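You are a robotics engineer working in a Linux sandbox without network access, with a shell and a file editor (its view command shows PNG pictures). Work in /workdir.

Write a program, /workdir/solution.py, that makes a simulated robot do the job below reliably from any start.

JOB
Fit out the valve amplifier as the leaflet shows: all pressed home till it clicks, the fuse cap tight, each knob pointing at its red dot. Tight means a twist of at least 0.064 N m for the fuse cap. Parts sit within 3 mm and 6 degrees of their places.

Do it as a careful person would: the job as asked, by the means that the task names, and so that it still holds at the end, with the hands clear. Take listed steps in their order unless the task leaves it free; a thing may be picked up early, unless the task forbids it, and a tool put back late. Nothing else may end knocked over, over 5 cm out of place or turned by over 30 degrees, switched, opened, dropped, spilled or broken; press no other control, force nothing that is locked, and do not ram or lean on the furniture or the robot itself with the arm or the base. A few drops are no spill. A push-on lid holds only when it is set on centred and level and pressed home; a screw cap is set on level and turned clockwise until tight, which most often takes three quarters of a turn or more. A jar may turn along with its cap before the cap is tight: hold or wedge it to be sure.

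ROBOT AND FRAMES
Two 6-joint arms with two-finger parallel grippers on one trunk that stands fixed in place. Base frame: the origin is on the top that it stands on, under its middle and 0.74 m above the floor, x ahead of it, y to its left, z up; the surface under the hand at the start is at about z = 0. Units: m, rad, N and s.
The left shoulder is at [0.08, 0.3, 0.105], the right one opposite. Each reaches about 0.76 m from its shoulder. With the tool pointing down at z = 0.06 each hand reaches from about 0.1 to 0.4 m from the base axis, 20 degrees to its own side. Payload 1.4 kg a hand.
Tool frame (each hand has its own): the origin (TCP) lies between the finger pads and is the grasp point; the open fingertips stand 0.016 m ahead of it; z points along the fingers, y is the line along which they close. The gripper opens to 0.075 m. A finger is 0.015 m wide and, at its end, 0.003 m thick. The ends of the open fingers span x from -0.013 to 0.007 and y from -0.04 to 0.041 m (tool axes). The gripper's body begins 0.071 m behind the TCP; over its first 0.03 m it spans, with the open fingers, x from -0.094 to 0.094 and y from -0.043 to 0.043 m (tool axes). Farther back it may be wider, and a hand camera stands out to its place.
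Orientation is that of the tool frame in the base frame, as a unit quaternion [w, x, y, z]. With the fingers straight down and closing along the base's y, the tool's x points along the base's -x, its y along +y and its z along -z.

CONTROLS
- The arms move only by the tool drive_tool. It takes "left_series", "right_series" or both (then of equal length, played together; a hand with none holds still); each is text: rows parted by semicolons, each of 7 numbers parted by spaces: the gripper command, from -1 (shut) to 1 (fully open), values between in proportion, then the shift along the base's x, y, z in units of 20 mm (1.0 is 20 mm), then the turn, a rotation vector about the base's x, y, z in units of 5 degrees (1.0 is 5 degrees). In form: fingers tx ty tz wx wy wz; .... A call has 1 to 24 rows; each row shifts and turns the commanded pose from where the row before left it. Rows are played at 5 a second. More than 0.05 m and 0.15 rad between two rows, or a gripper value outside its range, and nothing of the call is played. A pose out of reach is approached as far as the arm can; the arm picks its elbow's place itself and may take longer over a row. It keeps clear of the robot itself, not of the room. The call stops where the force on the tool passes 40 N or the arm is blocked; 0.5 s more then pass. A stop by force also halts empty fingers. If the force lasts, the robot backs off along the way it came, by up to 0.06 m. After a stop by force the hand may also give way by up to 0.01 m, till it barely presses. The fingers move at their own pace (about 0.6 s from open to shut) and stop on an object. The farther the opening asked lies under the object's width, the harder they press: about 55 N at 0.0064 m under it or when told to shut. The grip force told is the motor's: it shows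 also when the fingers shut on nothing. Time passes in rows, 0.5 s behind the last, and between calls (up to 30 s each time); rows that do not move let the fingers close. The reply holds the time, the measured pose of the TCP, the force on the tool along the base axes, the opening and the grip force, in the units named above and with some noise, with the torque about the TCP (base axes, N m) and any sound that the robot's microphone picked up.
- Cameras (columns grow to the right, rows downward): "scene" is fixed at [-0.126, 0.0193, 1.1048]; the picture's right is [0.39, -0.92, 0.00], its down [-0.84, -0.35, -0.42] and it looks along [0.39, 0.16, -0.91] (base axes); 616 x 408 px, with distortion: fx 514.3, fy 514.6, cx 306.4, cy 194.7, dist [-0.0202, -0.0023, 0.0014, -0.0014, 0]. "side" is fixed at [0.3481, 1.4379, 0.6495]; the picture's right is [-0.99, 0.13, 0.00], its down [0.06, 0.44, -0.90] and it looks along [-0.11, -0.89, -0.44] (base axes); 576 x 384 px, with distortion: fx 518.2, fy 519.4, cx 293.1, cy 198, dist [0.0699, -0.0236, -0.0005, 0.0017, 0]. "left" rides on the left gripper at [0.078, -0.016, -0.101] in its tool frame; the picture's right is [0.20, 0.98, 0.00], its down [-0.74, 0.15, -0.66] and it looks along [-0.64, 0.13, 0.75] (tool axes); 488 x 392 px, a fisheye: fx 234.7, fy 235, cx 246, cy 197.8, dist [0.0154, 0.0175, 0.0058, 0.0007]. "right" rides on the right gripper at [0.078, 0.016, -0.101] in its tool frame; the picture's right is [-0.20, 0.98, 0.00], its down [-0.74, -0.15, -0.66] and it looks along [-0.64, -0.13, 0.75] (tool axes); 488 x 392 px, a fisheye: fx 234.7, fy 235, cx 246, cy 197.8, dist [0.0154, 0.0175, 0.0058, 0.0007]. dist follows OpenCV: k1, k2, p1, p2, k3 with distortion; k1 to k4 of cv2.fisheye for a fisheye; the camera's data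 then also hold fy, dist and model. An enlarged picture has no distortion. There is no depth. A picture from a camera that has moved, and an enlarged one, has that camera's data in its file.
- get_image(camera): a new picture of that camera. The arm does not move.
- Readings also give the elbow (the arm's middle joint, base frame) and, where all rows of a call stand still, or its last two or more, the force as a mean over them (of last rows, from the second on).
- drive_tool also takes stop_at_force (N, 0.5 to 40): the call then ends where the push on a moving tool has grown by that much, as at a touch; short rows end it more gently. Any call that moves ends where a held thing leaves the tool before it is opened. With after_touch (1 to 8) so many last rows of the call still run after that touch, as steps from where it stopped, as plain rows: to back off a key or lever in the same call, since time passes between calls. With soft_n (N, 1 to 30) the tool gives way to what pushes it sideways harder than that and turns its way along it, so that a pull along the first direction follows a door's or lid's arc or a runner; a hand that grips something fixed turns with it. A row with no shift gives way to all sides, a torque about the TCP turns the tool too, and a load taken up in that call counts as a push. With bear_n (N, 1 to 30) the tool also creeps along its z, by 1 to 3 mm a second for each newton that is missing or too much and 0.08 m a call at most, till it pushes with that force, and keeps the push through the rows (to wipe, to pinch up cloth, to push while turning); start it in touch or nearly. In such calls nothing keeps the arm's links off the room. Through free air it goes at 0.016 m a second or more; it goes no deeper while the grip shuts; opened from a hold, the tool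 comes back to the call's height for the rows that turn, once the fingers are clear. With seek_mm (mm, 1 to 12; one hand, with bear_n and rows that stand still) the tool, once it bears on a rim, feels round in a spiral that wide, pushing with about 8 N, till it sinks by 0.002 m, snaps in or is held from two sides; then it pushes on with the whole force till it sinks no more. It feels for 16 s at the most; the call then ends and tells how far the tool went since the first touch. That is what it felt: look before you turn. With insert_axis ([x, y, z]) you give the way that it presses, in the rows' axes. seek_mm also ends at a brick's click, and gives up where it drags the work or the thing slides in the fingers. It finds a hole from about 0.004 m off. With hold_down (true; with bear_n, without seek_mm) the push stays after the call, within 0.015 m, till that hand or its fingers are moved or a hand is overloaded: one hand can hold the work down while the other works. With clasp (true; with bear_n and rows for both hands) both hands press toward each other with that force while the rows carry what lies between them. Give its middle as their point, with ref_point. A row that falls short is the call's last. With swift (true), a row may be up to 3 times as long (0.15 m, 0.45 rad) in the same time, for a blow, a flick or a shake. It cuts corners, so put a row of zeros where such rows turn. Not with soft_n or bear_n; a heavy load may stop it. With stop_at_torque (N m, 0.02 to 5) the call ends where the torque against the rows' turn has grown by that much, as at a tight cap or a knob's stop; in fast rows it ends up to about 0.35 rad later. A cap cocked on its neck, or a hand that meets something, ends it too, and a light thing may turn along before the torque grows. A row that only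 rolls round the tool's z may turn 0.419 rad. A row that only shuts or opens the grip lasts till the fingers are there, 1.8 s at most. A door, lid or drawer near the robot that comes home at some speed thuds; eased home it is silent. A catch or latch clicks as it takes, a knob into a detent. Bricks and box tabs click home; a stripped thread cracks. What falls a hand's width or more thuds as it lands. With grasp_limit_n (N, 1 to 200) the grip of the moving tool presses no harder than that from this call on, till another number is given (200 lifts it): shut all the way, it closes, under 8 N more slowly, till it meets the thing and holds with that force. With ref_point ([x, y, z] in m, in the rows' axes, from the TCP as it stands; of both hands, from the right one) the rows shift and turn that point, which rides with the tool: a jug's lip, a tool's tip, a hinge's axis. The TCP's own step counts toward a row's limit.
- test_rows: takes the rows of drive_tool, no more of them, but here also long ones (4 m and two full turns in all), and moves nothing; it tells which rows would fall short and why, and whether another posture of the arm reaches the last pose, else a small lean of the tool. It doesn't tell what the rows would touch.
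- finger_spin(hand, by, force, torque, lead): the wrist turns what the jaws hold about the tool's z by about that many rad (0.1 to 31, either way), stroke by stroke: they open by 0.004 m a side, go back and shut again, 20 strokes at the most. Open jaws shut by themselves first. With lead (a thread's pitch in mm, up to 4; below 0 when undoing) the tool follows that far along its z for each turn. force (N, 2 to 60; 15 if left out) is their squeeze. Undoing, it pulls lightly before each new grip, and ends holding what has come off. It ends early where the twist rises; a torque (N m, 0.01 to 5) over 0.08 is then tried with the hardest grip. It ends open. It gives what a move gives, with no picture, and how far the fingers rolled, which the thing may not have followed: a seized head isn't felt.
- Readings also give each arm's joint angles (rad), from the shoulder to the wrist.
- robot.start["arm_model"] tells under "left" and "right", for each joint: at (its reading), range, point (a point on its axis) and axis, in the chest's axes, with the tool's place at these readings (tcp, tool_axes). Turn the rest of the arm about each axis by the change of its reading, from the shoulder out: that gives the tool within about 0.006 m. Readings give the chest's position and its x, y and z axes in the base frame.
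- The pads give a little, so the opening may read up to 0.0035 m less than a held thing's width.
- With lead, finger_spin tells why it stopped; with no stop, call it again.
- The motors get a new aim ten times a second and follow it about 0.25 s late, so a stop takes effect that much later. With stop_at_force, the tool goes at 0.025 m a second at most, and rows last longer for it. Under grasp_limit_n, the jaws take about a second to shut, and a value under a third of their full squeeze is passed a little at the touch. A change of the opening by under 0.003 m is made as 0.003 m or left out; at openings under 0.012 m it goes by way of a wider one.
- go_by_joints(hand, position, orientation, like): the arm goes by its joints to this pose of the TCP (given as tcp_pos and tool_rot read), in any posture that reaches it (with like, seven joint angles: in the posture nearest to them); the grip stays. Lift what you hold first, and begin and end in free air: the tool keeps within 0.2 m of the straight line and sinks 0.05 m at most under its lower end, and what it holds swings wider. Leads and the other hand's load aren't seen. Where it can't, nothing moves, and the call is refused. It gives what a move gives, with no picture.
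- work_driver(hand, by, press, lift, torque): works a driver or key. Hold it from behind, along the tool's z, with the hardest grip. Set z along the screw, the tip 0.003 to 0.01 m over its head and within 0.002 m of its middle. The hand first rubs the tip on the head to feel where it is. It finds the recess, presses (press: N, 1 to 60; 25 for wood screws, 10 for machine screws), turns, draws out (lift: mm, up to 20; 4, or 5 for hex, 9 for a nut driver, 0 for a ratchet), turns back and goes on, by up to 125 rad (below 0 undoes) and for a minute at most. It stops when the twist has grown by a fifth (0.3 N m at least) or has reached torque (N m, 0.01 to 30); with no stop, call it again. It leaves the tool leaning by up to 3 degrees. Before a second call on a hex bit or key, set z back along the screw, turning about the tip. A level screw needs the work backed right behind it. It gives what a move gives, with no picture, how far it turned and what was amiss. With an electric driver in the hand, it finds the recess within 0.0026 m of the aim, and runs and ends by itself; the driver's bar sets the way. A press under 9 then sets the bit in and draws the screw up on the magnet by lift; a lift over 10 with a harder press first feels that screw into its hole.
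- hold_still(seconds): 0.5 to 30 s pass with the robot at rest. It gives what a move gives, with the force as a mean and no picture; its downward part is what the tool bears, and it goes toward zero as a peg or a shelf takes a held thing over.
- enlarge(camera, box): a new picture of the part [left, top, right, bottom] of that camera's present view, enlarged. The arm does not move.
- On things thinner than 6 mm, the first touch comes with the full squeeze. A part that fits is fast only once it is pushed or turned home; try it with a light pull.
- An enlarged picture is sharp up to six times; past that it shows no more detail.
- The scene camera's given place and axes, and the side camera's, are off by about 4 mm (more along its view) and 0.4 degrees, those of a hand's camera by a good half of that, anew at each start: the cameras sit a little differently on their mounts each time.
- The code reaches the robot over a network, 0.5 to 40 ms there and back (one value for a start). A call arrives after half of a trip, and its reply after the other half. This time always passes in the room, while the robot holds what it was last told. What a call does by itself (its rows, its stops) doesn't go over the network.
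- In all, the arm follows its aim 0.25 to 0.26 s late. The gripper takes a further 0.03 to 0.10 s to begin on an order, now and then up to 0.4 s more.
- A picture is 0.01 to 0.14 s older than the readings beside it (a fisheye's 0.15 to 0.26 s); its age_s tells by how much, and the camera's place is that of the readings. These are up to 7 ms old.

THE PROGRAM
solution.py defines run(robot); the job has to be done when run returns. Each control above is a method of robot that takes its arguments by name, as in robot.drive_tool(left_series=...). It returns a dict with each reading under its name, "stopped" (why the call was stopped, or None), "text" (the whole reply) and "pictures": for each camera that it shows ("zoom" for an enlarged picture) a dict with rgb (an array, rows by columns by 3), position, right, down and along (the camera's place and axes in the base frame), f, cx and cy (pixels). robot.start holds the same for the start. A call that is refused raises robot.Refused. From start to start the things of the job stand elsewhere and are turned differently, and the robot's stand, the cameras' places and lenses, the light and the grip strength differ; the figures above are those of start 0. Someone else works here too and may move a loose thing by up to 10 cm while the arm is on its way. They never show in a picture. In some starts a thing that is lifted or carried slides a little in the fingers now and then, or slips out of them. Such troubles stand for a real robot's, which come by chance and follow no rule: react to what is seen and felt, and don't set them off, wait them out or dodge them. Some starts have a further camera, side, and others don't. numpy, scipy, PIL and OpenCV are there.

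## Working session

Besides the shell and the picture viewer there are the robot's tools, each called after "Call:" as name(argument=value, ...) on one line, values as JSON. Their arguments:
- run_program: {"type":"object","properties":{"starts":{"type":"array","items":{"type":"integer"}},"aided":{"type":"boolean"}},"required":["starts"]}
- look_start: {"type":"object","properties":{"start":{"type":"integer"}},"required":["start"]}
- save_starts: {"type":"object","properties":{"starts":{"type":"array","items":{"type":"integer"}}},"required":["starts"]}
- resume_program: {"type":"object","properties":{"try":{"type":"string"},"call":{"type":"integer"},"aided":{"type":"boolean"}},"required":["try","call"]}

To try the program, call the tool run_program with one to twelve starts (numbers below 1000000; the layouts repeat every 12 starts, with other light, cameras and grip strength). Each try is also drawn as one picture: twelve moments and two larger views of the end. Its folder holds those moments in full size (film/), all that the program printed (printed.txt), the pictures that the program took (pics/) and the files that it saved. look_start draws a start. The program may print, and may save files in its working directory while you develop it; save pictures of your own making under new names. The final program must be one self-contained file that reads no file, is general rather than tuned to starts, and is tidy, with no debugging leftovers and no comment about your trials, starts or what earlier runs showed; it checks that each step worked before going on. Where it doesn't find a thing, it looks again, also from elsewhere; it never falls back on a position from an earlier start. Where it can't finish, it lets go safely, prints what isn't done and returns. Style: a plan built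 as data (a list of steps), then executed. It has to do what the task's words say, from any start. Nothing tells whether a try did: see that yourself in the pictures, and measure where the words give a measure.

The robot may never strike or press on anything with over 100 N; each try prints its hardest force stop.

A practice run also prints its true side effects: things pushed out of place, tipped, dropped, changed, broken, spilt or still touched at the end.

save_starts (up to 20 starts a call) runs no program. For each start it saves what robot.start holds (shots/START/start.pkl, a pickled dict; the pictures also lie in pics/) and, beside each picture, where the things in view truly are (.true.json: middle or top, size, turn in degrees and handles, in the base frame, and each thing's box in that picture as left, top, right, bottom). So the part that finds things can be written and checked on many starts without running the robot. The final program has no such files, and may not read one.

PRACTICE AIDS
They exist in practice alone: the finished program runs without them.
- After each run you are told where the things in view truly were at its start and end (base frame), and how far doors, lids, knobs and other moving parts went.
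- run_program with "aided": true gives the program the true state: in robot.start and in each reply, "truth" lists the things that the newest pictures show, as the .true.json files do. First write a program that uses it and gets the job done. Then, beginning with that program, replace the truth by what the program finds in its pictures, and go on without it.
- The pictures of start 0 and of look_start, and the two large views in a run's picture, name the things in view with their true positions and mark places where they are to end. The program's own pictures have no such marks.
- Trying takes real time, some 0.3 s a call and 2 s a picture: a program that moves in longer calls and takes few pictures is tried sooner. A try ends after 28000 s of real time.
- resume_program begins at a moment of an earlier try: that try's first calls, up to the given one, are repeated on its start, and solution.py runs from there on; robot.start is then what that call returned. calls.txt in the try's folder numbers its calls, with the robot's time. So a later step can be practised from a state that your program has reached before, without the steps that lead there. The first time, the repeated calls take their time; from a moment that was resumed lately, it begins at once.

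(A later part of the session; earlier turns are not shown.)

```bash
cd /workdir; cat runs/005_start2/printed.txt
```

```text
1 0 0 0 0 0 0 1 -> 0.8 [0.3967, 0.297, 0.1139] [-0.013, 0.0, 1.0, -0.002] [-0.7, 0.5, 1.2] [0.007, 0.45, 0.0, 1.319, 1.398, 1.567, 0.005] None 0.58
1 0 0 0 0 0 0 1 -> 1.5 [0.3967, 0.297, 0.1139] [-0.013, 0.0, 1.0, -0.002] [-0.4, -0.2, 0.6] [0.007, 0.45, 0.0, 1.319, 1.398, 1.567, 0.005] None 0.56
1 -1 0 0.4 0 0 0 4 -> 2.9 [0.3193, 0.2969, 0.145] [-0.011, 0.0, 1.0, -0.002] [1.1, 1.0, 0.2] [0.009, 0.141, 0.0, 1.599, 1.424, 1.567, 0.009] None 1.01
1 0 0 0 0 0 0 1 -> 3.6 [0.3193, 0.2969, 0.1449] [-0.012, 0.0, 1.0, -0.002] [0.9, 0.3, 0.3] [0.009, 0.143, 0.0, 1.599, 1.424, 1.567, 0.009] None 0.56
1 0 0 0 0 0 0 1 -> 4.4 [0.3193, 0.2969, 0.1449] [-0.012, 0.0, 1.0, -0.002] [1.1, -0.3, -0.6] [0.009, 0.143, 0.0, 1.599, 1.424, 1.567, 0.009] None 0.56
1 0.025 0 0 0 0 0 1 -> 5.1 [0.3193, 0.2969, 0.1449] [-0.012, 0.0, 1.0, -0.002] [0.9, 0.1, 0.1] [0.009, 0.143, 0.0, 1.599, 1.424, 1.567, 0.009] None 0.54
1 0.025 0 0 0 0 0 1 -> 5.8 [0.3193, 0.2969, 0.1449] [-0.012, 0.0, 1.0, -0.002] [0.4, -0.2, 0.6] [0.009, 0.141, 0.0, 1.599, 1.424, 1.567, 0.009] None 0.78
1 0.025 0 0 0 0 0 1 -> 6.6 [0.3189, 0.2966, 0.145] [-0.013, 0.0, 1.0, -0.002] [-1.0, 0.4, 0.1] [0.009, 0.143, 0.0, 1.599, 1.426, 1.567, 0.009] None 0.55
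1 0.025 0 0 0 0 0 1 -> 7.3 [0.3189, 0.2966, 0.145] [-0.013, 0.0, 1.0, -0.002] [-0.1, -0.7, 0.1] [0.009, 0.143, 0.0, 1.599, 1.426, 1.567, 0.009] None 0.56
1 0.025 0 0 0 0 0 1 -> 8.1 [0.3189, 0.2967, 0.1451] [-0.013, 0.0, 1.0, -0.002] [-0.1, -0.2, 0.3] [0.009, 0.143, 0.0, 1.599, 1.426, 1.567, 0.009] None 0.57
1 0.025 0 0 0 0 0 1 -> 8.8 [0.319, 0.2967, 0.1451] [-0.013, 0.0, 1.0, -0.002] [-0.5, 0.8, -0.8] [0.009, 0.143, 0.0, 1.599, 1.426, 1.567, 0.009] None 0.6
1 -0.025 0 0 0 0 0 1 -> 9.6 [0.319, 0.2967, 0.1451] [-0.013, 0.0, 1.0, -0.002] [-0.5, -0.2, -0.6] [0.009, 0.143, 0.0, 1.599, 1.426, 1.567, 0.009] None 0.57
1 -0.025 0 0 0 0 0 1 -> 10.3 [0.3191, 0.2974, 0.145] [-0.013, 0.0, 1.0, -0.002] [-1.6, 0.0, -0.7] [0.007, 0.143, 0.0, 1.599, 1.426, 1.567, 0.007] None 0.55
1 -0.025 0 0 0 0 0 1 -> 11.1 [0.3185, 0.2978, 0.145] [-0.014, 0.0, 1.0, -0.002] [0.0, -0.6, 0.0] [0.007, 0.143, 0.0, 1.599, 1.428, 1.567, 0.005] None 0.78
1 -0.025 0 0 0 0 0 1 -> 11.8 [0.3186, 0.2978, 0.145] [-0.014, 0.0, 1.0, -0.002] [-0.3, -0.4, 0.5] [0.007, 0.143, 0.0, 1.599, 1.428, 1.567, 0.007] None 0.53
1 -0.025 0 0 0 0 0 1 -> 12.6 [0.3178, 0.2968, 0.145] [-0.013, 0.001, 1.0, -0.002] [1.9, -1.4, 0.7] [0.009, 0.14, 0.0, 1.602, 1.426, 1.567, 0.007] None 0.53
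1 -0.025 0 0 0 0 0 1 -> 13.3 [0.3176, 0.297, 0.145] [-0.014, 0.001, 1.0, -0.002] [0.6, 0.0, 0.4] [0.009, 0.14, 0.0, 1.602, 1.428, 1.567, 0.007] None 0.53
1 0 0.025 0 0 0 0 1 -> 14.1 [0.3176, 0.297, 0.145] [-0.014, 0.001, 1.0, -0.002] [0.9, -0.3, 0.1] [0.009, 0.14, 0.0, 1.602, 1.428, 1.567, 0.007] None 0.52
1 0 0.025 0 0 0 0 1 -> 14.8 [0.3171, 0.2977, 0.1451] [-0.013, 0.0, 1.0, -0.002] [0.6, 0.1, -0.2] [0.007, 0.136, 0.0, 1.604, 1.428, 1.567, 0.005] None 0.51
1 0 0.025 0 0 0 0 1 -> 15.6 [0.317, 0.2979, 0.1451] [-0.014, 0.0, 1.0, -0.002] [0.8, 0.0, 0.1] [0.005, 0.136, 0.0, 1.604, 1.428, 1.567, 0.005] None 0.61
1 0 0.025 0 0 0 0 1 -> 16.3 [0.317, 0.2987, 0.1452] [-0.014, 0.0, 1.0, -0.002] [-0.4, 0.2, -0.4] [0.002, 0.136, 0.0, 1.604, 1.428, 1.567, 0.003] None 0.84
1 0 0.025 0 0 0 0 1 -> 17.1 [0.317, 0.2987, 0.1453] [-0.014, 0.0, 1.0, -0.002] [0.1, 0.6, -0.2] [0.002, 0.136, 0.0, 1.604, 1.428, 1.567, 0.002] None 0.56
1 0 0.025 0 0 0 0 1 -> 17.8 [0.3171, 0.2998, 0.1456] [-0.013, 0.0, 1.0, -0.002] [0.2, -0.5, -0.1] [-0.002, 0.134, 0.0, 1.604, 1.428, 1.567, 0.0] None 0.54
1 0 -0.05 0 0 0 0 1 -> 18.5 [0.3171, 0.2995, 0.1456] [-0.013, 0.0, 1.0, -0.002] [0.7, 0.0, -0.5] [0.0, 0.136, 0.0, 1.604, 1.429, 1.567, 0.0] None 0.54
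1 0 -0.05 0 0 0 0 1 -> 19.3 [0.3167, 0.2986, 0.1453] [-0.013, 0.002, 1.0, -0.002] [0.1, 0.0, 0.0] [0.003, 0.136, 0.0, 1.604, 1.429, 1.567, 0.0] None 0.56
1 0 -0.05 0 0 0 0 1 -> 20.0 [0.317, 0.2981, 0.1452] [-0.013, 0.001, 1.0, -0.002] [0.3, 0.1, 0.4] [0.005, 0.136, 0.0, 1.604, 1.428, 1.567, 0.003] None 0.54
1 0 -0.05 0 0 0 0 1 -> 20.8 [0.3167, 0.2974, 0.1456] [-0.014, 0.001, 1.0, -0.002] [0.0, 0.3, 0.0] [0.007, 0.136, 0.0, 1.604, 1.429, 1.567, 0.005] None 0.54
1 0 -0.05 0 0 0 0 1 -> 21.6 [0.3168, 0.2974, 0.1456] [-0.014, 0.001, 1.0, -0.002] [-0.1, 0.3, 0.0] [0.007, 0.136, 0.0, 1.604, 1.429, 1.567, 0.005] None 0.79
1 0 -0.05 0 0 0 0 1 -> 22.3 [0.3168, 0.2965, 0.1455] [-0.013, 0.001, 1.0, -0.002] [0.1, -0.1, 0.1] [0.01, 0.136, 0.0, 1.604, 1.429, 1.567, 0.009] None 0.54
1 0 0 -0.05 0 0 0 1 -> 23.0 [0.3166, 0.2959, 0.1446] [-0.014, 0.001, 1.0, -0.002] [0.0, 0.2, 0.4] [0.012, 0.136, 0.0, 1.609, 1.426, 1.567, 0.01] None 0.56
1 0 0 -0.05 0 0 0 1 -> 23.8 [0.317, 0.2959, 0.1441] [-0.013, 0.001, 1.0, -0.002] [0.8, 0.2, -0.3] [0.012, 0.136, 0.0, 1.609, 1.422, 1.567, 0.01] None 0.56
1 0 0 -0.05 0 0 0 1 -> 24.5 [0.3167, 0.2961, 0.143] [-0.014, -0.001, 1.0, -0.002] [1.3, -0.2, 0.6] [0.01, 0.134, 0.0, 1.616, 1.419, 1.567, 0.012] None 0.55
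1 0 0 -0.05 0 0 0 1 -> 25.3 [0.3164, 0.2953, 0.1426] [-0.015, 0.0, 1.0, -0.002] [0.1, 0.7, 0.5] [0.014, 0.136, 0.0, 1.616, 1.419, 1.567, 0.012] None 0.54
1 0 0 -0.05 0 0 0 1 -> 26.0 [0.3169, 0.2951, 0.1415] [-0.014, 0.0, 1.0, -0.002] [-0.2, -0.2, 0.5] [0.014, 0.136, 0.0, 1.62, 1.414, 1.567, 0.014] None 0.51
1 0 0 -0.05 0 0 0 1 -> 26.8 [0.3165, 0.2955, 0.1398] [-0.014, 0.0, 1.0, -0.002] [-0.1, 0.1, -0.5] [0.014, 0.134, 0.0, 1.628, 1.407, 1.567, 0.014] None 0.75
1 0 0 0.05 0 0 0 1 -> 27.5 [0.3164, 0.2945, 0.14] [-0.015, 0.0, 1.0, -0.002] [0.8, -0.6, 0.2] [0.016, 0.134, 0.0, 1.628, 1.408, 1.567, 0.016] None 0.54
1 0 0 0.05 0 0 0 1 -> 28.3 [0.3162, 0.2948, 0.1405] [-0.015, 0.0, 1.0, -0.002] [0.3, -0.6, -0.6] [0.016, 0.136, 0.0, 1.627, 1.41, 1.567, 0.016] None 0.54
1 0 0 0.05 0 0 0 1 -> 29.0 [0.317, 0.2947, 0.1411] [-0.014, 0.0, 1.0, -0.002] [0.2, 0.2, -0.4] [0.016, 0.136, 0.0, 1.621, 1.412, 1.567, 0.016] None 0.52
1 0 0 0.05 0 0 0 1 -> 29.8 [0.3162, 0.2946, 0.1426] [-0.015, 0.0, 1.0, -0.002] [-0.6, -0.2, -0.5] [0.016, 0.134, 0.0, 1.618, 1.419, 1.567, 0.016] None 0.58
1 0 0 0.05 0 0 0 1 -> 30.5 [0.317, 0.2945, 0.1443] [-0.013, 0.0, 1.0, -0.002] [-0.6, 0.2, -0.7] [0.016, 0.136, 0.0, 1.609, 1.424, 1.567, 0.016] None 0.54
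1 0 0 0.05 0 0 0 1 -> 31.2 [0.317, 0.2945, 0.1444] [-0.013, 0.0, 1.0, -0.002] [0.3, 0.7, -0.1] [0.016, 0.134, 0.0, 1.609, 1.424, 1.567, 0.016] None 0.55
1 0 0 0 0.1 0 0 1 -> 32.0 [0.3168, 0.2937, 0.1445] [-0.013, 0.001, 1.0, 0.003] [0.2, -0.7, -0.4] [0.024, 0.134, 0.0, 1.609, 1.424, 1.578, 0.024] None 0.76
1 0 0 0 0.1 0 0 1 -> 32.8 [0.3167, 0.2937, 0.1444] [-0.013, 0.0, 1.0, 0.003] [0.4, 0.5, -0.4] [0.024, 0.134, 0.0, 1.609, 1.424, 1.578, 0.023] None 0.57
1 0 0 0 0.1 0 0 1 -> 33.5 [0.3168, 0.2936, 0.1444] [-0.013, 0.001, 1.0, 0.009] [0.3, 0.1, 0.7] [0.03, 0.134, 0.0, 1.609, 1.424, 1.587, 0.028] None 0.55
1 0 0 0 0.1 0 0 1 -> 34.2 [0.3168, 0.2936, 0.1445] [-0.012, 0.001, 1.0, 0.013] [0.3, 0.5, -0.3] [0.035, 0.134, 0.0, 1.609, 1.424, 1.597, 0.033] None 0.53
1 0 0 0 0 0.1 0 1 -> 35.0 [0.3168, 0.2938, 0.1465] [-0.014, 0.001, 1.0, 0.015] [-0.5, 0.5, -0.1] [0.037, 0.138, 0.0, 1.599, 1.435, 1.6, 0.035] None 0.53
1 0 0 0 0 0.1 0 1 -> 35.7 [0.3169, 0.2939, 0.1465] [-0.018, 0.001, 1.0, 0.015] [0.0, 0.2, -0.8] [0.037, 0.147, 0.0, 1.59, 1.443, 1.6, 0.035] None 0.54
1 0 0 0 0 0.1 0 1 -> 36.5 [0.3168, 0.2943, 0.1458] [-0.023, 0.001, 1.0, 0.016] [-0.2, 0.6, 0.0] [0.035, 0.155, 0.0, 1.585, 1.45, 1.6, 0.035] None 0.57
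1 0 0 0 0 0.1 0 1 -> 37.2 [0.3168, 0.2942, 0.1456] [-0.029, 0.001, 0.999, 0.016] [0.2, 0.8, -0.7] [0.037, 0.164, 0.0, 1.578, 1.457, 1.6, 0.035] None 0.79
1 0 0 0 0 0 0.1 1 -> 38.0 [0.317, 0.2942, 0.1456] [-0.028, -0.002, 0.999, 0.016] [0.2, 0.8, 0.7] [0.035, 0.164, 0.0, 1.578, 1.457, 1.599, 0.04] None 0.55
1 0 0 0 0 0 0.1 1 -> 38.7 [0.3173, 0.2943, 0.1456] [-0.029, -0.007, 0.999, 0.016] [-1.5, 0.9, -1.2] [0.033, 0.166, 0.0, 1.576, 1.459, 1.599, 0.049] None 0.55
1 0 0 0 0 0 0.1 1 -> 39.5 [0.3172, 0.2941, 0.1457] [-0.029, -0.009, 0.999, 0.015] [0.7, -0.7, 0.2] [0.033, 0.166, 0.0, 1.576, 1.459, 1.599, 0.052] None 0.53
1 0 0 0 0 0 0.1 1 -> 40.2 [0.3172, 0.2945, 0.1456] [-0.029, -0.013, 0.999, 0.015] [0.7, 0.2, 0.8] [0.031, 0.166, 0.0, 1.576, 1.459, 1.599, 0.058] None 0.51
time: 42.8
left_tcp_pos: [0.3172, 0.2942, 0.1456]
left_tool_rot: [-0.029, -0.015, 0.999, 0.015]
left_contact_force: [-0.4, 0.1, -0.8]
left_mean force: [0.0, 0.13, -0.06]
left_ft_torque: [-0.02, -0.03, -0.04]
left_gripper_width: 0.075
left_finger_force: 0.1
left_joint angles: [0.031, 0.166, 0.0, 1.576, 1.459, 1.599, 0.063]
left_elbow: [0.1229, 0.2981, 0.3648]
right_tcp_pos: [0.3981, -0.2956, 0.1205]
right_tool_rot: [-0.013, 0.001, 1.0, 0.005]
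right_contact_force: [0.2, -0.1, -0.5]
right_mean force: [-0.22, -0.06, 0.01]
right_ft_torque: [0.0, 0.02, 0.02]
right_gripper_width: 0.075
right_finger_force: 0.2
right_joint angles: [0.007, 0.459, 0.0, 1.281, 1.429, 1.56, 0.009]
right_elbow: [0.197, -0.299, 0.3422]
chest position: [-0.0001, 0.0, 0.1049]
chest axes: [[1.0, 0.0, 0.0], [0.0, 1.0, 0.0], [0.0, 0.0, 1.0]]
1 0 0 0 0 0 0 3 -> 43.9 [0.3172, 0.2942, 0.1456] [-0.029, -0.015, 0.999, 0.015] [0.1, 0.2, 0.3] [0.031, 0.166, 0.0, 1.576, 1.459, 1.599, 0.063] None 0.97
time: 43.9
left_tcp_pos: [0.3172, 0.2942, 0.1456]
left_tool_rot: [-0.029, -0.015, 0.999, 0.015]
left_contact_force: [0.1, 0.2, 0.3]
left_mean force: [0.19, 0.05, -0.05]
left_ft_torque: [0.03, -0.01, -0.01]
left_gripper_width: 0.075
left_finger_force: 0.1
left_joint angles: [0.031, 0.166, 0.0, 1.576, 1.459, 1.599, 0.063]
left_elbow: [0.1229, 0.2981, 0.3648]
right_tcp_pos: [0.3981, -0.2956, 0.1205]
right_tool_rot: [-0.013, 0.001, 1.0, 0.005]
right_contact_force: [-0.7, -0.1, -0.4]
right_mean force: [-0.22, 0.1, -0.23]
right_ft_torque: [-0.01, 0.04, 0.0]
right_gripper_width: 0.075
right_finger_force: 0.0
right_joint angles: [0.007, 0.459, 0.0, 1.281, 1.429, 1.56, 0.009]
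right_elbow: [0.197, -0.299, 0.3422]
left joints allow a turn about the tool's z of: [2.269, -2.094]
chest position: [-0.0001, 0.0, 0.1049]
chest axes: [[1.0, 0.0, 0.0], [0.0, 1.0, 0.0], [0.0, 0.0, 1.0]]
0.7402019500732422
0.49614953994750977
left hand would fall short: row 1 (row 1: joint 4 at its end (1 is at the shoulder); short by 0.083 m and 0.0 rad; no clear posture reaches the last pose from here; it does with the tool turned by [0.017, -0.524, -0.017] rad about the base axes)
```

Call:
save_starts(starts=[12,13,14,15,16,17,18,19,20,21,22,23,1000,50001,777777])

```text
shots/12: start.pkl, pics/000_scene.true.json, pics/000_right.true.json, pics/000_left.true.json, pics/000_side.true.json
shots/13: start.pkl, pics/000_scene.true.json, pics/000_right.true.json, pics/000_left.true.json, pics/000_side.true.json
shots/14: start.pkl, pics/000_scene.true.json, pics/000_right.true.json, pics/000_left.true.json, pics/000_side.true.json
shots/15: start.pkl, pics/000_scene.true.json, pics/000_right.true.json, pics/000_left.true.json, pics/000_side.true.json
shots/16: start.pkl, pics/000_scene.true.json, pics/000_right.true.json, pics/000_left.true.json, pics/000_side.true.json
shots/17: start.pkl, pics/000_scene.true.json, pics/000_right.true.json, pics/000_left.true.json, pics/000_side.true.json
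shots/18: start.pkl, pics/000_scene.true.json, pics/000_right.true.json, pics/000_left.true.json, pics/000_side.true.json
shots/19: start.pkl, pics/000_scene.true.json, pics/000_right.true.json, pics/000_left.true.json, pics/000_side.true.json
shots/20: start.pkl, pics/000_scene.true.json, pics/000_right.true.json, pics/000_left.true.json, pics/000_side.true.json
shots/21: start.pkl, pics/000_scene.true.json, pics/000_right.true.json, pics/000_left.true.json, pics/000_side.true.json
shots/22: start.pkl, pics/000_scene.true.json, pics/000_right.true.json, pics/000_left.true.json, pics/000_side.true.json
shots/23: start.pkl, pics/000_scene.true.json, pics/000_right.true.json, pics/000_left.true.json, pics/000_side.true.json
shots/1000: start.pkl, pics/000_scene.true.json, pics/000_right.true.json, pics/000_left.true.json, pics/000_side.true.json
shots/50001: start.pkl, pics/000_scene.true.json, pics/000_right.true.json, pics/000_left.true.json, pics/000_side.true.json
shots/777777: start.pkl, pics/000_scene.true.json, pics/000_right.true.json, pics/000_left.true.json, pics/000_side.true.json
```

```bash
cd /workdir; cat > dev/truth.py <<'E'
import json,glob
def things(s):
    T={}
    for f in sorted(glob.glob(f'/workdir/shots/{s}/pics/*.true.json')):
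        for t in json.load(open(f))['things']:
            T[(t['name'],tuple(t['centre']))]=t
    return [T[k] for k in sorted(T)]
E
cd dev; python3 -c "
from truth import *
import pickle
for s in [0,12,1,13,2,14,3,15,4,16,1000,5,17,6,18,7,19,8,20,9,21,50001,777777,10,22,11,23]:
    d=pickle.load(open(f'../shots/{s}/start.pkl','rb'))
    print(s,[(t['name'][:9],t['centre'][:2],t.get('yaw')) for t in things(s) if any(w in t['name'] for w in ['chassis','leaflet','lens','rectif']) or t.get('tilt')], d['pictures']['scene']['position'], d['pictures']['left']['f'], list(d['pictures']))
"

```

```text
0 [('amplifier', [0.556, 0.133], -84.0), ('output va', [0.137, 0.647], -55.0), ('pilot len', [0.256, 0.002], -59.0), ('rectifier', [0.245, 0.515], -90.0), ('valve amp', [0.293, 0.282], -83.0)] [-0.126   0.0193  1.1048] 234.7 ['scene', 'right', 'left', 'side']
12 [('amplifier', [0.556, 0.133], -84.0), ('output va', [0.137, 0.647], -55.0), ('pilot len', [0.256, 0.002], -59.0), ('rectifier', [0.245, 0.515], -90.0), ('valve amp', [0.293, 0.282], -83.0)] [-0.0483  0.1841  1.1465] 234.7 ['scene', 'right', 'left', 'side']
1 [('output va', [0.116, 0.435], -95.0), ('pilot len', [0.271, -0.114], -71.0), ('rectifier', [0.245, 0.315], -90.0), ('valve amp', [0.251, 0.059], 0.0)] [ 0.051  -0.1271  1.0471] 234.7 ['scene', 'right', 'left', 'side']
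13 [('output va', [0.116, 0.435], -95.0), ('pilot len', [0.271, -0.114], -71.0), ('rectifier', [0.245, 0.315], -90.0), ('valve amp', [0.251, 0.059], 0.0)] [-0.0033 -0.1641  1.0239] 234.7 ['scene', 'right', 'left', 'side']
2 [('pilot len', [0.247, -0.158], -96.0), ('rectifier', [0.245, 0.315], -90.0), ('valve amp', [0.302, 0.084], -99.0)] [-0.0954 -0.1126  0.9984] 234.7 ['scene', 'right', 'left', 'side']
14 [('pilot len', [0.247, -0.158], -96.0), ('rectifier', [0.245, 0.315], -90.0), ('valve amp', [0.302, 0.084], -99.0)] [ 0.4044 -0.1401  1.0227] 234.7 ['scene', 'right', 'left', 'side']
3 [('output va', [0.17, 0.448], -110.0), ('pilot len', [0.259, -0.193], -104.0), ('rectifier', [0.247, 0.312], -96.0), ('valve amp', [0.269, 0.071], 82.0)] [-9.4400e-02 -7.0000e-04  1.0427e+00] 234.7 ['scene', 'right', 'left', 'side']
15 [('output va', [0.17, 0.448], -110.0), ('pilot len', [0.259, -0.193], -104.0), ('rectifier', [0.247, 0.312], -96.0), ('valve amp', [0.269, 0.071], 82.0)] [-0.0934  0.0126  1.0442] 234.7 ['scene', 'right', 'left', 'side']
4 [('amplifier', [0.527, 0.141], -92.0), ('output va', [0.06, 0.631], 80.0), ('pilot len', [0.27, 0.033], -90.0), ('rectifier', [0.195, 0.515], -90.0), ('valve amp', [0.277, 0.288], -83.0)] [-0.0556  0.1188  1.144 ] 234.7 ['scene', 'right', 'left', 'side']
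16 [('amplifier', [0.527, 0.141], -92.0), ('output va', [0.06, 0.631], 80.0), ('pilot len', [0.27, 0.033], -90.0), ('rectifier', [0.195, 0.515], -90.0), ('valve amp', [0.277, 0.288], -83.0)] [-0.083   0.0692  1.1316] 234.7 ['scene', 'right', 'left', 'side']
1000 [('amplifier', [0.527, 0.141], -92.0), ('output va', [0.06, 0.631], 80.0), ('pilot len', [0.27, 0.033], -90.0), ('rectifier', [0.195, 0.515], -90.0), ('valve amp', [0.277, 0.288], -83.0)] [-0.1242  0.0723  1.1186] 234.7 ['scene', 'right', 'left', 'side']
5 [('amplifier', [0.534, 0.087], -92.0), ('output va', [0.107, 0.595], -100.0), ('pilot len', [0.252, 0.027], -85.0), ('rectifier', [0.245, 0.515], -90.0), ('valve amp', [0.252, 0.278], -90.0)] [-0.1788  0.0527  1.0841] 234.7 ['scene', 'right', 'left', 'side']
17 [('amplifier', [0.534, 0.087], -92.0), ('output va', [0.107, 0.595], -100.0), ('pilot len', [0.252, 0.027], -85.0), ('rectifier', [0.245, 0.515], -90.0), ('valve amp', [0.252, 0.278], -90.0)] [-0.1064  0.1149  1.1166] 234.7 ['scene', 'right', 'left', 'side']
6 [('amplifier', [0.533, 0.176], -103.0), ('output va', [0.118, 0.65], 56.0), ('pilot len', [0.246, 0.023], -93.0), ('rectifier', [0.245, 0.515], -90.0), ('valve amp', [0.245, 0.277], -80.0)] [0.4586 0.1294 1.1534] 234.7 ['scene', 'right', 'left', 'side']
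18 [('amplifier', [0.533, 0.176], -103.0), ('output va', [0.118, 0.65], 56.0), ('pilot len', [0.246, 0.023], -93.0), ('rectifier', [0.245, 0.515], -90.0), ('valve amp', [0.245, 0.277], -80.0)] [0.3884 0.1451 1.5253] 234.7 ['scene', 'right', 'left', 'side']
7 [('output va', [0.161, 0.449], 72.0), ('pilot len', [0.28, -0.197], -87.0), ('rectifier', [0.245, 0.315], -90.0), ('valve amp', [0.24, 0.085], 79.0)] [ 0.3234 -0.0035  1.0808] 234.7 ['scene', 'right', 'left', 'side']
19 [('output va', [0.161, 0.449], 72.0), ('pilot len', [0.28, -0.197], -87.0), ('rectifier', [0.245, 0.315], -90.0), ('valve amp', [0.24, 0.085], 79.0)] [-0.1372  0.0122  1.0194] 234.7 ['scene', 'right', 'left', 'side']
8 [('pilot len', [0.322, -0.191], -88.0), ('rectifier', [0.261, 0.314], -87.0), ('valve amp', [0.247, 0.021], -166.0)] [ 0.3407 -0.0411  1.0532] 234.7 ['scene', 'right', 'left', 'side']
20 [('pilot len', [0.322, -0.191], -88.0), ('rectifier', [0.261, 0.314], -87.0), ('valve amp', [0.247, 0.021], -166.0)] [ 0.3968 -0.0698  1.0403] 234.7 ['scene', 'right', 'left', 'side']
9 [('amplifier', [0.566, -0.413], -95.0), ('output va', [0.125, 0.148], -43.0), ('pilot len', [0.287, -0.497], -110.0), ('rectifier', [0.245, 0.015], -90.0), ('valve amp', [0.291, -0.221], -74.0)] [ 0.3536 -0.5075  1.0933] 234.7 ['scene', 'right', 'left', 'side']
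21 [('amplifier', [0.566, -0.413], -95.0), ('output va', [0.125, 0.148], -43.0), ('pilot len', [0.287, -0.497], -110.0), ('rectifier', [0.245, 0.015], -90.0), ('valve amp', [0.291, -0.221], -74.0)] [-0.1302 -0.5413  1.4064] 234.7 ['scene', 'right', 'left', 'side']
50001 [('amplifier', [0.566, -0.413], -95.0), ('output va', [0.125, 0.148], -43.0), ('pilot len', [0.287, -0.497], -110.0), ('rectifier', [0.245, 0.015], -90.0), ('valve amp', [0.291, -0.221], -74.0)] [-0.1442 -0.5098  1.4114] 234.7 ['scene', 'right', 'left', 'side']
777777 [('amplifier', [0.566, -0.413], -95.0), ('output va', [0.125, 0.148], -43.0), ('pilot len', [0.287, -0.497], -110.0), ('rectifier', [0.245, 0.015], -90.0), ('valve amp', [0.291, -0.221], -74.0)] [ 0.0142 -0.0604  1.4889] 234.7 ['scene', 'right', 'left', 'side']
10 [('amplifier', [0.548, 0.144], -84.0), ('output va', [0.11, 0.678], 9.0), ('pilot len', [0.311, 0.055], -88.0), ('rectifier', [0.252, 0.563], -89.0), ('valve amp', [0.286, 0.32], 85.0)] [0.3879 0.0713 1.1765] 234.7 ['scene', 'right', 'left', 'side']
22 [('amplifier', [0.548, 0.144], -84.0), ('output va', [0.11, 0.678], 9.0), ('pilot len', [0.311, 0.055], -88.0), ('rectifier', [0.252, 0.563], -89.0), ('valve amp', [0.286, 0.32], 85.0)] [-0.0896  0.0411  0.6459] 234.7 ['scene', 'right', 'left', 'side']
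11 [('output va', [0.123, 0.43], -49.0), ('pilot len', [0.222, -0.122], -61.0), ('rectifier', [0.245, 0.315], -90.0), ('valve amp', [0.248, 0.069], 3.0)] [ 0.0158 -0.1132  1.0561] 234.7 ['scene', 'right', 'left', 'side']
23 [('output va', [0.123, 0.43], -49.0), ('pilot len', [0.222, -0.122], -61.0), ('rectifier', [0.245, 0.315], -90.0), ('valve amp', [0.248, 0.069], 3.0)] [ 0.0328 -0.098   1.0629] 234.7 ['scene', 'right', 'left', 'side']
```

```bash
cd /workdir; python3 -c "
from PIL import Image
import numpy as np
S=[12, 13, 14, 15, 16, 17, 18, 19, 20, 21, 22, 23, 1000, 50001, 777777]
W=Image.new('RGB',(400*5,265*3))
for i,s in enumerate(S):
    im=Image.open(f'shots/{s}/pics/000_scene.png').resize((400,265),Image.LANCZOS)
    W.paste(im,((i%5)*400,(i//5)*265))
W.save(f'/tmp/a.png')
"
```

```text
(no output)
```

View /tmp/a.png

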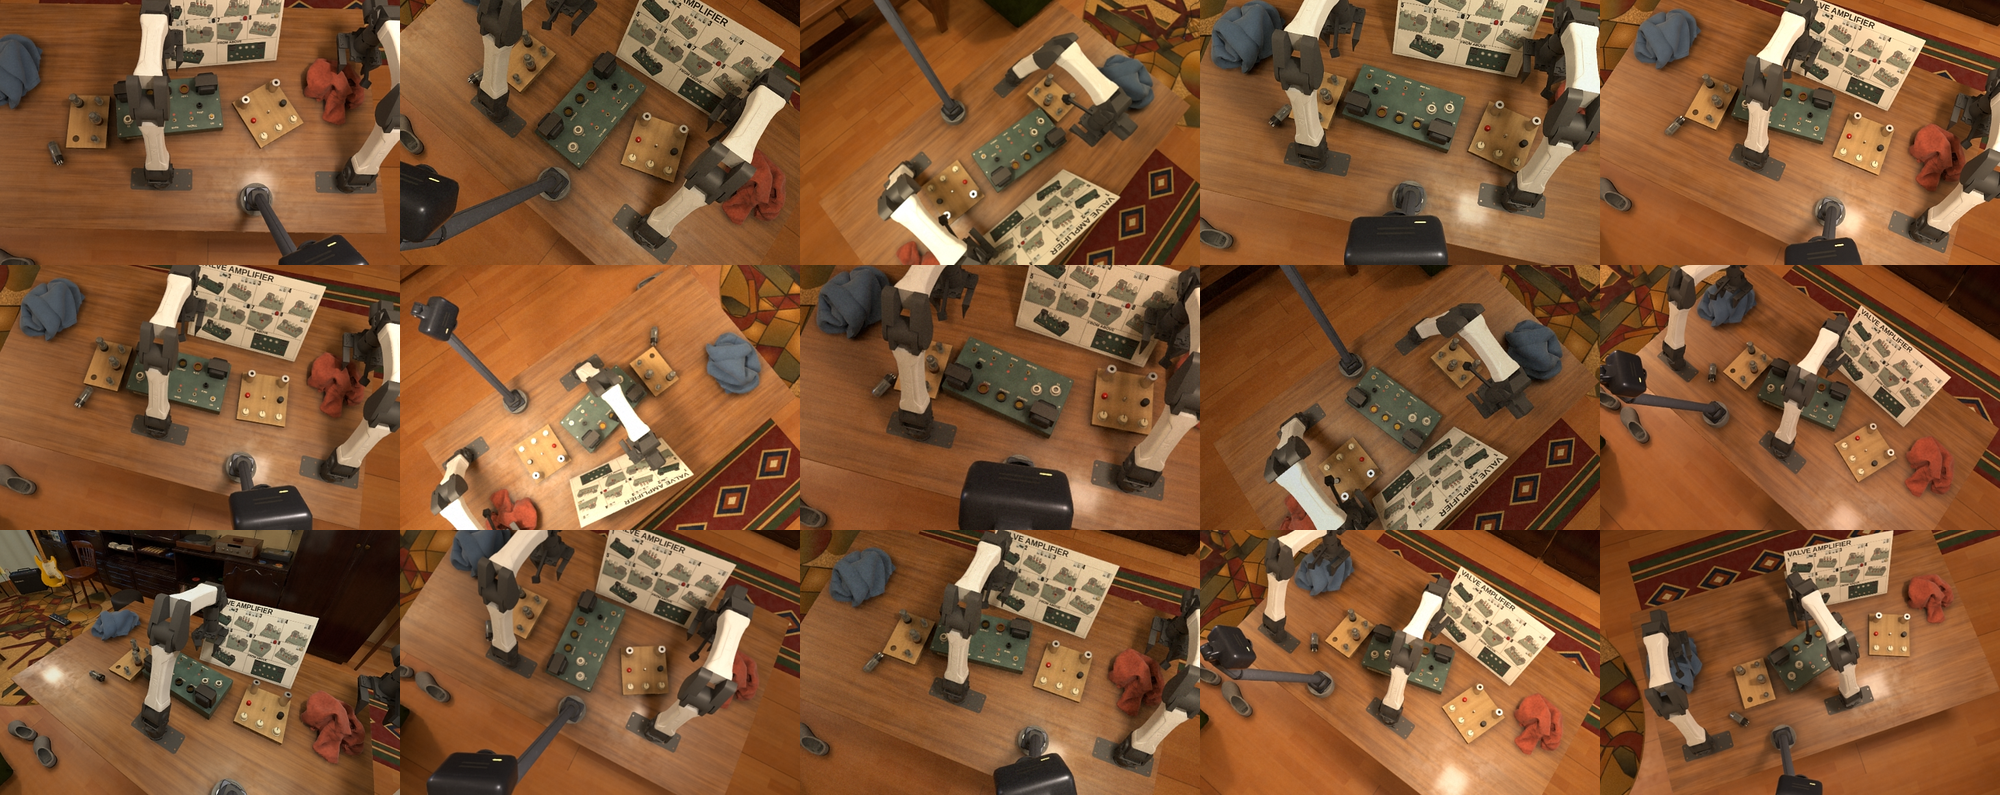

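```bash
mkdir -p /workdir/src; cd /workdir; cat > dev/base0.py <<'E'
import numpy as np, cv2, pickle
from scipy.spatial.transform import Rotation
np.set_printoptions(precision=4,suppress=True,linewidth=170)

def turn(axis, a):
    return Rotation.from_rotvec(np.multiply.outer(a, np.eye(3)[axis])).as_matrix()
def frame(R=np.eye(3), p=(0,0,0)):
    T=np.eye(4); T[:3,:3]=R; T[:3,3]=p; return T
def inv(T):
    return frame(T[:3,:3].T, -T[:3,:3].T@T[:3,3])
def rotvec(R): return Rotation.from_matrix(R).as_rotvec()
def rotmat(v): return Rotation.from_rotvec(v).as_matrix()
def down(yaw, lean=0.0):
    """fingers down; camera looks along yaw; leaning toward yaw"""
    return turn(2,yaw)@turn(1,np.pi-lean)
LOW=np.array([-2.58,-1.536,0.3,-1.536,-1.536,-2.059]); HIGH=np.array([2.58,2.059,3.054,1.536,1.536,2.059])
TOOL=np.array([0.044,0,0.1664])
def chain(base,q):
    F=[frame(turn(2,q[0]),base)]
    for p,ax,a in (((0.02,0,0),1,q[1]),((0,0,0.264),1,q[2]),((-0.06,0,0.245),1,q[3]),((0,0,0.074),0,q[4]),((0,0,0),2,q[5])):
        F.append(F[-1]@frame(turn(ax,a),p))
    F.append(F[-1]@frame(p=TOOL)); return F
def fk(base,q): return chain(base,q)[-1]
def ik(base,T):
    R=T[:3,:3]; W=T[:3,3]-R@TOOL-base
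    pan=np.arctan2(W[1],W[0]); L=turn(2,-pan)@R
    q5=-np.arcsin(np.clip(L[1,2],-1,1)); th=np.arctan2(L[0,2],L[2,2])%(2*np.pi); q6=np.arctan2(L[1,0],L[1,1])
    r=np.hypot(W[0],W[1])-0.02-0.074*np.sin(th); z=W[2]-0.074*np.cos(th)
    a,b=0.264,np.hypot(0.06,0.245); c=(r*r+z*z-a*a-b*b)/(2*a*b)
    if abs(c)>1: return None
    e=np.arccos(c); q2=np.arctan2(r,z)-np.arctan2(b*np.sin(e),a+b*np.cos(e)); q3=e+np.arctan2(0.06,0.245)
    return np.array([pan,q2,q3,th-q2-q3,q5,q6])
def ok(q,m=0.02): return q is not None and np.all(q>LOW+m) and np.all(q<HIGH-m)
class Arm:
    def __init__(s,robot,side):
        s.robot=robot; s.side=side; s.sign=1 if side=='left' else -1
        s.base=np.array([0.06,0.3*s.sign,0.105]); s.grip=1.0; s.read(robot.start)
    def read(s,r):
        w,x,y,z=r[s.side+'_tool_rot']; s.T=frame(Rotation.from_quat([x,y,z,w]).as_matrix(),r[s.side+'_tcp_pos'])
        j=r[s.side+'_joint angles']; s.q=np.array([-s.sign*j[0],j[1],j[3],j[4],-s.sign*(j[5]-np.pi/2),-s.sign*j[6]])
        s.force=np.array(r[s.side+'_contact_force']); s.width=r[s.side+'_gripper_width']; s.last=r
    def rows(s,rows,**k):
        txt=';'.join(' '.join(f'{v:.4f}' for v in (s.grip,*(np.array(r[:3])/0.02),*(np.degrees(r[3:])/5))) for r in rows)
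        r=s.robot.drive_tool(**{s.side+'_series':txt},**k); s.read(r)
        ex=[l for l in r['text'].split('\n') if not l.startswith(('left_','right_','chest','time','left joints','right joints'))]
        if ex: print('   !',s.side,r['stopped'],ex)
        return r
    def follow(s,Ts,**k):
        rows=[np.r_[B[:3,3]-A[:3,3],rotvec(B[:3,:3]@A[:3,:3].T)] for A,B in zip([s.T]+Ts,Ts)]
        for i in range(0,len(rows),24):
            r=s.rows(rows[i:i+24],**k)
            if r['stopped']: break
        return r
    def line(s,T,step=0.02,**k):
        d=T[:3,3]-s.T[:3,3]; w=rotvec(T[:3,:3]@s.T[:3,:3].T)
        n=int(max(1,np.ceil(np.linalg.norm(d)/step),np.ceil(np.linalg.norm(w)/0.12)))
        return s.follow([frame(rotmat(w*i/n)@s.T[:3,:3],s.T[:3,3]+d*i/n) for i in range(1,n+1)],**k)
    def joints(s,*qs):
        Ts=[]; q0=ik(s.base,s.T)
        for q in qs:
            for n in range(1,200):
                S=[fk(s.base,q0+(q-q0)*i/n) for i in range(n+1)]
                if all(np.linalg.norm(A[:3,3]-B[:3,3])<0.035 and np.linalg.norm(rotvec(A[:3,:3]@B[:3,:3].T))<0.13 for A,B in zip(S,S[1:])): break
            Ts+=S[1:]; q0=q
        return s.follow(Ts)
    def set_grip(s,w,**k):
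        s.grip=float(np.clip(w/0.0375-1,-1,1)); return s.rows([np.zeros(6)]*2,**k)
def project(p,X):
    d=np.atleast_2d(X)-p['position']; x=d@p['right']; y=d@p['down']; z=d@p['along']
    if p.get('model')=='fisheye':
        r=np.hypot(x,y)+1e-12; t=np.arctan2(r,z); k=p['dist']; s=t*(1+k[0]*t**2+k[1]*t**4+k[2]*t**6+k[3]*t**8)/r; x,y=x*s,y*s
    else:
        x,y=x/z,y/z
        if 'dist' in p:
            k1,k2,p1,p2,k3=p['dist']; r=x*x+y*y; g=1+k1*r+k2*r*r+k3*r**3
            x,y=x*g+2*p1*x*y+p2*(r+2*x*x),y*g+p1*(r+2*y*y)+2*p2*x*y
    return np.c_[p['cx']+p['f']*x,p['cy']+p.get('fy',p['f'])*y]
E
cat > dev/e1.py <<'E'
def run(robot):
    log=[]
    T=robot.start['truth']
    A={s:Arm(robot,s) for s in ('left','right')}
    for a in A.values():
        print(a.q, ik(a.base,a.T), fk(a.base,a.q)[:3,3]-a.T[:3,3])
        a.joints(np.array([0,0.0,1.45,1.45,0,0]),np.array([a.sign*1.3,-0.3,1.3,1.4,0,0]))
        print(a.q)
    r=robot.get_image(camera='scene'); p=r['pictures']['scene']; T=T+r['truth']
    def find(n): return [t for t in T if n in t['name']][0]
    def fr(t): return frame(turn(2,np.radians(t['yaw'])),[*t['centre'][:2],0])
    C=fr(find('chassis')); B=fr(find('fuse cap'))@frame(p=(-0.058,0,0)); V=fr(find('rectif'))@frame(p=(-0.035,0,0))
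    log.append(dict(kind='scene',pic=p,C=C,B=B,V=V))
    for F,pts in ((C,[(x,y,0.05) for x in (-0.11,0,0.11) for y in (-0.04,0.04)]),(B,[(0,y,0.03) for y in (-0.04,0.04)]),(V,[(0,y,0.04) for y in (-0.04,0.04)])):
        for q in pts:
            u,v=project(p,(F@np.r_[q,1])[:3])[0]
            try: z=robot.enlarge(camera='scene',box=[int(u-51),int(v-34),int(u+51),int(v+34)])['pictures']['zoom']
            except robot.Refused as e: print(e); continue
            log.append(dict(kind='scenezoom',pic=z,of='C' if F is C else 'B' if F is B else 'V'))
    def shoot(a,name,boxes=()):
        r=robot.get_image(camera=a.side); log.append(dict(kind='hand',side=a.side,of=name,pic=r['pictures'][a.side],T=a.T,q=a.q))
        for b in boxes:
            z=robot.enlarge(camera=a.side,box=b)['pictures']['zoom']; log.append(dict(kind='handzoom',side=a.side,of=name,pic=z,T=a.T,q=a.q))
    for a in A.values():
        home=np.array([a.sign*1.3,-0.3,1.3,1.4,0,0])
        for name,F,pts,z in (('C',C,[(x,y,0) for x in (-0.1,0,0.1) for y in (-0.05,0.05)],0.15),('B',B,[(0,0,0),(0.05,0.05,0)],0.125),('V',V,[(0,0,0),(0.03,0.05,0)],0.145)):
            first=True
            for k,q in enumerate(pts):
                P=(F@np.r_[q,1])[:3]; P[2]=z; az=np.arctan2(*(P-a.base)[1::-1])
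                for dy in ((0,1.0) if k%2 else (-1.0,0)):
                    qq=ik(a.base,frame(down(az+dy),P))
                    if not ok(qq): continue
                    if first: a.joints(np.r_[qq[0],0,1.45,1.45,0,0],qq); first=False
                    else: a.joints(qq)
                    shoot(a,name,[[90,30,250,190],[240,30,400,190]])
            if not first: a.joints(np.r_[a.q[0],0,1.45,1.45,0,0])
        a.joints(home)
        for w in (0.075,0.04,0.02,0.0):
            a.set_grip(w); print(a.width); shoot(a,'F%g'%a.width,[[170,110,330,270]])
        a.set_grip(0.075)
    pickle.dump(log,open('log.pkl','wb'))
E
cat dev/base0.py dev/e1.py > solution.py
```

```text
(no output)
```

Call:
run_program(starts=[7,5,2], aided=true)

```text
start 7: the program ran to its end; ended at 88 s after 130 calls; force stops 0; side effects: none; picture: runs/007_start7/film.png
truly, at the start (base frame, m): valve amplifier chassis middle [0.24, 0.085, 0.057], turned 79.0 degrees; ceramic fuse middle [0.283, -0.254, 0.024], turned -87.0 degrees; output valve middle [0.161, 0.449, 0.015], turned 72.0 degrees; output valve middle [0.305, 0.385, 0.052], turned -90.0 degrees; rectifier valve middle [0.245, 0.315, 0.056], turned -90.0 degrees; preamp valve middle [0.18, 0.315, 0.042], turned -90.0 degrees; valve shield middle [0.342, -0.193, 0.052], turned -87.0 degrees; preamp valve middle [0.31, 0.315, 0.042], turned -90.0 degrees; valve shield middle [0.347, -0.309, 0.052], turned -87.0 degrees; pointer knob middle [0.218, -0.2, 0.029], turned -87.0 degrees; pointer knob middle [0.221, -0.258, 0.029], turned -87.0 degrees; pointer knob middle [0.224, -0.315, 0.029], turned -87.0 degrees; fuse cap middle [0.286, -0.312, 0.033], turned -87.0 degrees; pilot lens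 middle [0.28, -0.197, 0.029], turned -87.0 degrees; amplifier parts board middle [0.283, -0.254, 0.01], turned -87.0 degrees; valve block middle [0.245, 0.35, 0.01], turned -90.0 degrees
truly, at the end (base frame, m): valve amplifier chassis middle [0.24, 0.085, 0.057], turned 79.0 degrees; output valve middle [0.161, 0.449, 0.015], turned 72.0 degrees; output valve middle [0.305, 0.385, 0.052], turned -90.0 degrees; rectifier valve middle [0.245, 0.315, 0.056], turned -90.0 degrees; preamp valve middle [0.18, 0.315, 0.042], turned -90.0 degrees; valve shield middle [0.342, -0.193, 0.052], turned -87.0 degrees; preamp valve middle [0.31, 0.315, 0.042], turned -90.0 degrees; valve shield middle [0.347, -0.309, 0.052], turned -87.0 degrees; pointer knob middle [0.218, -0.2, 0.029], turned -87.0 degrees; pointer knob middle [0.221, -0.258, 0.029], turned -87.0 degrees; pointer knob middle [0.224, -0.315, 0.029], turned -87.0 degrees; fuse cap middle [0.286, -0.312, 0.033], turned -87.0 degrees; pilot lens middle [0.28, -0.197, 0.029], turned -87.0 degrees; valve block middle [0.245, 0.35, 0.01], turned -90.0 degrees; red band t-shirt middle [0.377, -0.473, 0.037], its own corners (two of the hem, then the upper outer ends) [[0.436, -0.447, 0.001], [0.386, -0.494, 0.001], [0.272, -0.461, 0.006], [0.351, -0.432, 0.001]], the middle of its top edge [0.365, -0.459, 0.076], 16% lying open; blue shorts middle [0.414, 0.647, 0.031], its own corners (two of the hem, then the upper outer ends) [[0.381, 0.594, 0.001], [0.481, 0.555, 0.001], [0.483, 0.731, 0.001], [0.352, 0.674, 0.002]], the middle of its top edge [0.329, 0.732, 0.001], 20% lying open
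[-0.007   0.45    1.318   1.396   0.0038 -0.007 ] [-0.0066  0.451   1.3165  1.3981  0.0042 -0.0065] [ 0.0001 -0.0001 -0.0001]
[ 1.293  -0.305   1.309   1.398  -0.0102 -0.003 ]
[ 0.005   0.461   1.278   1.435  -0.0018  0.005 ] [ 0.0059  0.4619  1.2735  1.4381 -0.0022  0.0058] [-0.0002 -0.0004 -0.0008]
[-1.306  -0.3     1.309   1.396  -0.0068 -0.005 ]
0.0749
0.0401
0.0199
0.0
0.0749
0.0401
0.0199
0.0

start 5: the program ran to its end; ended at 93 s after 130 calls; force stops 0; side effects: none; picture: runs/007_start5/film.png
truly, at the start (base frame, m): valve amplifier chassis middle [0.252, 0.278, 0.057], turned -90.0 degrees; output valve middle [0.107, 0.595, 0.015], turned -100.0 degrees; output valve middle [0.305, 0.585, 0.052], turned -90.0 degrees; rectifier valve middle [0.245, 0.515, 0.056], turned -90.0 degrees; preamp valve middle [0.18, 0.515, 0.042], turned -90.0 degrees; valve shield middle [0.313, 0.032, 0.052], turned -85.0 degrees; preamp valve middle [0.31, 0.515, 0.042], turned -90.0 degrees; valve shield middle [0.323, -0.084, 0.052], turned -85.0 degrees; pointer knob middle [0.19, 0.022, 0.029], turned -85.0 degrees; pointer knob middle [0.194, -0.036, 0.029], turned -85.0 degrees; pointer knob middle [0.199, -0.093, 0.029], turned -85.0 degrees; fuse cap middle [0.261, -0.088, 0.033], turned -85.0 degrees; pilot lens middle [0.252, 0.027, 0.029], turned -85.0 degrees; red band t-shirt middle [0.377, -0.272, 0.037], its own corners (two of the hem, then the upper outer ends) [[0.436, -0.247, 0.001], [0.386, -0.294, 0.001], [0.271, -0.261, 0.006], [0.351, -0.232, 0.001]], the middle of its top edge [0.363, -0.254, 0.073], 17% lying open; amplifier leaflet middle [0.534, 0.087, 0.133], turned -92.0 degrees; valve block middle [0.245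, 0.55, 0.01], turned -90.0 degrees
truly, at the end (base frame, m): valve amplifier chassis middle [0.252, 0.278, 0.057], turned -90.0 degrees; output valve middle [0.107, 0.595, 0.015], turned -100.0 degrees; output valve middle [0.305, 0.585, 0.052], turned -90.0 degrees; rectifier valve middle [0.245, 0.515, 0.056], turned -90.0 degrees; preamp valve middle [0.18, 0.515, 0.042], turned -90.0 degrees; valve shield middle [0.313, 0.032, 0.052], turned -85.0 degrees; preamp valve middle [0.31, 0.515, 0.042], turned -90.0 degrees; valve shield middle [0.323, -0.084, 0.052], turned -85.0 degrees; pointer knob middle [0.19, 0.022, 0.029], turned -85.0 degrees; pointer knob middle [0.194, -0.036, 0.029], turned -85.0 degrees; pointer knob middle [0.199, -0.093, 0.029], turned -85.0 degrees; fuse cap middle [0.261, -0.088, 0.033], turned -85.0 degrees; pilot lens middle [0.252, 0.027, 0.029], turned -85.0 degrees; valve block middle [0.245, 0.55, 0.01], turned -90.0 degrees
[-0.007   0.449   1.318   1.395   0.0048 -0.005 ] [-0.0065  0.4486  1.3183  1.3946  0.0061 -0.0044] [-0.  0. -0.]
[ 1.288  -0.309   1.311   1.396  -0.0092 -0.005 ]
[ 0.005   0.459   1.279   1.436  -0.0018  0.014 ] [ 0.0057  0.4584  1.2787  1.4365 -0.0023  0.0157] [ 0.0001 -0.0004 -0.0003]
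[-1.293  -0.3     1.302   1.401   0.0092  0.014 ]
0.0751
0.0401
0.0201
0.0
0.0751
0.0401
0.0201
0.0

start 2: the program ran to its end; ended at 81 s after 110 calls; force stops 0; side effects: none; picture: runs/007_start2/film.png
truly, at the start (base frame, m): valve amplifier chassis middle [0.302, 0.084, 0.057], turned -99.0 degrees; ceramic fuse middle [0.241, -0.215, 0.024], turned -96.0 degrees; output valve middle [0.185, 0.385, 0.052], turned -90.0 degrees; output valve middle [0.305, 0.385, 0.052], turned -90.0 degrees; rectifier valve middle [0.245, 0.315, 0.056], turned -90.0 degrees; preamp valve middle [0.18, 0.315, 0.042], turned -90.0 degrees; valve shield middle [0.308, -0.164, 0.052], turned -96.0 degrees; preamp valve middle [0.31, 0.315, 0.042], turned -90.0 degrees; valve shield middle [0.297, -0.279, 0.052], turned -96.0 degrees; pointer knob middle [0.185, -0.151, 0.029], turned -96.0 degrees; pointer knob middle [0.179, -0.209, 0.029], turned -96.0 degrees; pointer knob middle [0.173, -0.267, 0.029], turned -96.0 degrees; fuse cap middle [0.235, -0.273, 0.033], turned -96.0 degrees; pilot lens middle [0.247, -0.158, 0.029], turned -96.0 degrees; valve block middle [0.245, 0.35, 0.01], turned -90.0 degrees; red band t-shirt middle [0.377, -0.473, 0.037], its own corners (two of the hem, then the upper outer ends) [[0.436, -0.447, 0.001], [0.386, -0.494, 0.001], [0.272, -0.461, 0.006], [0.351, -0.432, 0.001]], the middle of its top edge [0.365, -0.459, 0.076], 16% lying open
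truly, at the end (base frame, m): valve amplifier chassis middle [0.302, 0.084, 0.057], turned -99.0 degrees; ceramic fuse middle [0.241, -0.215, 0.024], turned -96.0 degrees; output valve middle [0.185, 0.385, 0.052], turned -90.0 degrees; output valve middle [0.305, 0.385, 0.052], turned -90.0 degrees; rectifier valve middle [0.245, 0.315, 0.056], turned -90.0 degrees; preamp valve middle [0.18, 0.315, 0.042], turned -90.0 degrees; valve shield middle [0.308, -0.164, 0.052], turned -96.0 degrees; preamp valve middle [0.31, 0.315, 0.042], turned -90.0 degrees; valve shield middle [0.297, -0.279, 0.052], turned -96.0 degrees; pointer knob middle [0.185, -0.151, 0.029], turned -96.0 degrees; pointer knob middle [0.179, -0.209, 0.029], turned -96.0 degrees; pointer knob middle [0.173, -0.267, 0.029], turned -96.0 degrees; fuse cap middle [0.235, -0.273, 0.033], turned -96.0 degrees; pilot lens middle [0.247, -0.158, 0.029], turned -96.0 degrees; red band t-shirt middle [0.377, -0.473, 0.037], its own corners (two of the hem, then the upper outer ends) [[0.436, -0.447, 0.001], [0.386, -0.494, 0.001], [0.272, -0.461, 0.006], [0.351, -0.432, 0.001]], the middle of its top edge [0.365, -0.459, 0.076], 16% lying open; valve block middle [0.245, 0.35, 0.01], turned -90.0 degrees
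[-0.005   0.45    1.319   1.398   0.0038 -0.005 ] [-0.0058  0.4503  1.3194  1.3978  0.0042 -0.0058] [0.     0.0004 0.0002]
[ 1.297  -0.29    1.288   1.408  -0.0052 -0.003 ]
[ 0.007   0.459   1.281   1.429  -0.0108  0.009 ] [ 0.0066  0.4596  1.2801  1.4298 -0.0102  0.0085] [-0.      0.0003 -0.    ]
[-1.299  -0.29    1.286   1.408  -0.0018 -0.003 ]
0.075
0.04
0.02
0.0
0.075
0.04
0.02
0.0
```

```bash
cd /workdir; ls runs/006_start7; cat runs/006_start*/printed.txt | cut -c1-300
```

```text
ls: cannot access 'runs/006_start7': No such file or directory
cat: 'runs/006_start*/printed.txt': No such file or directory
```

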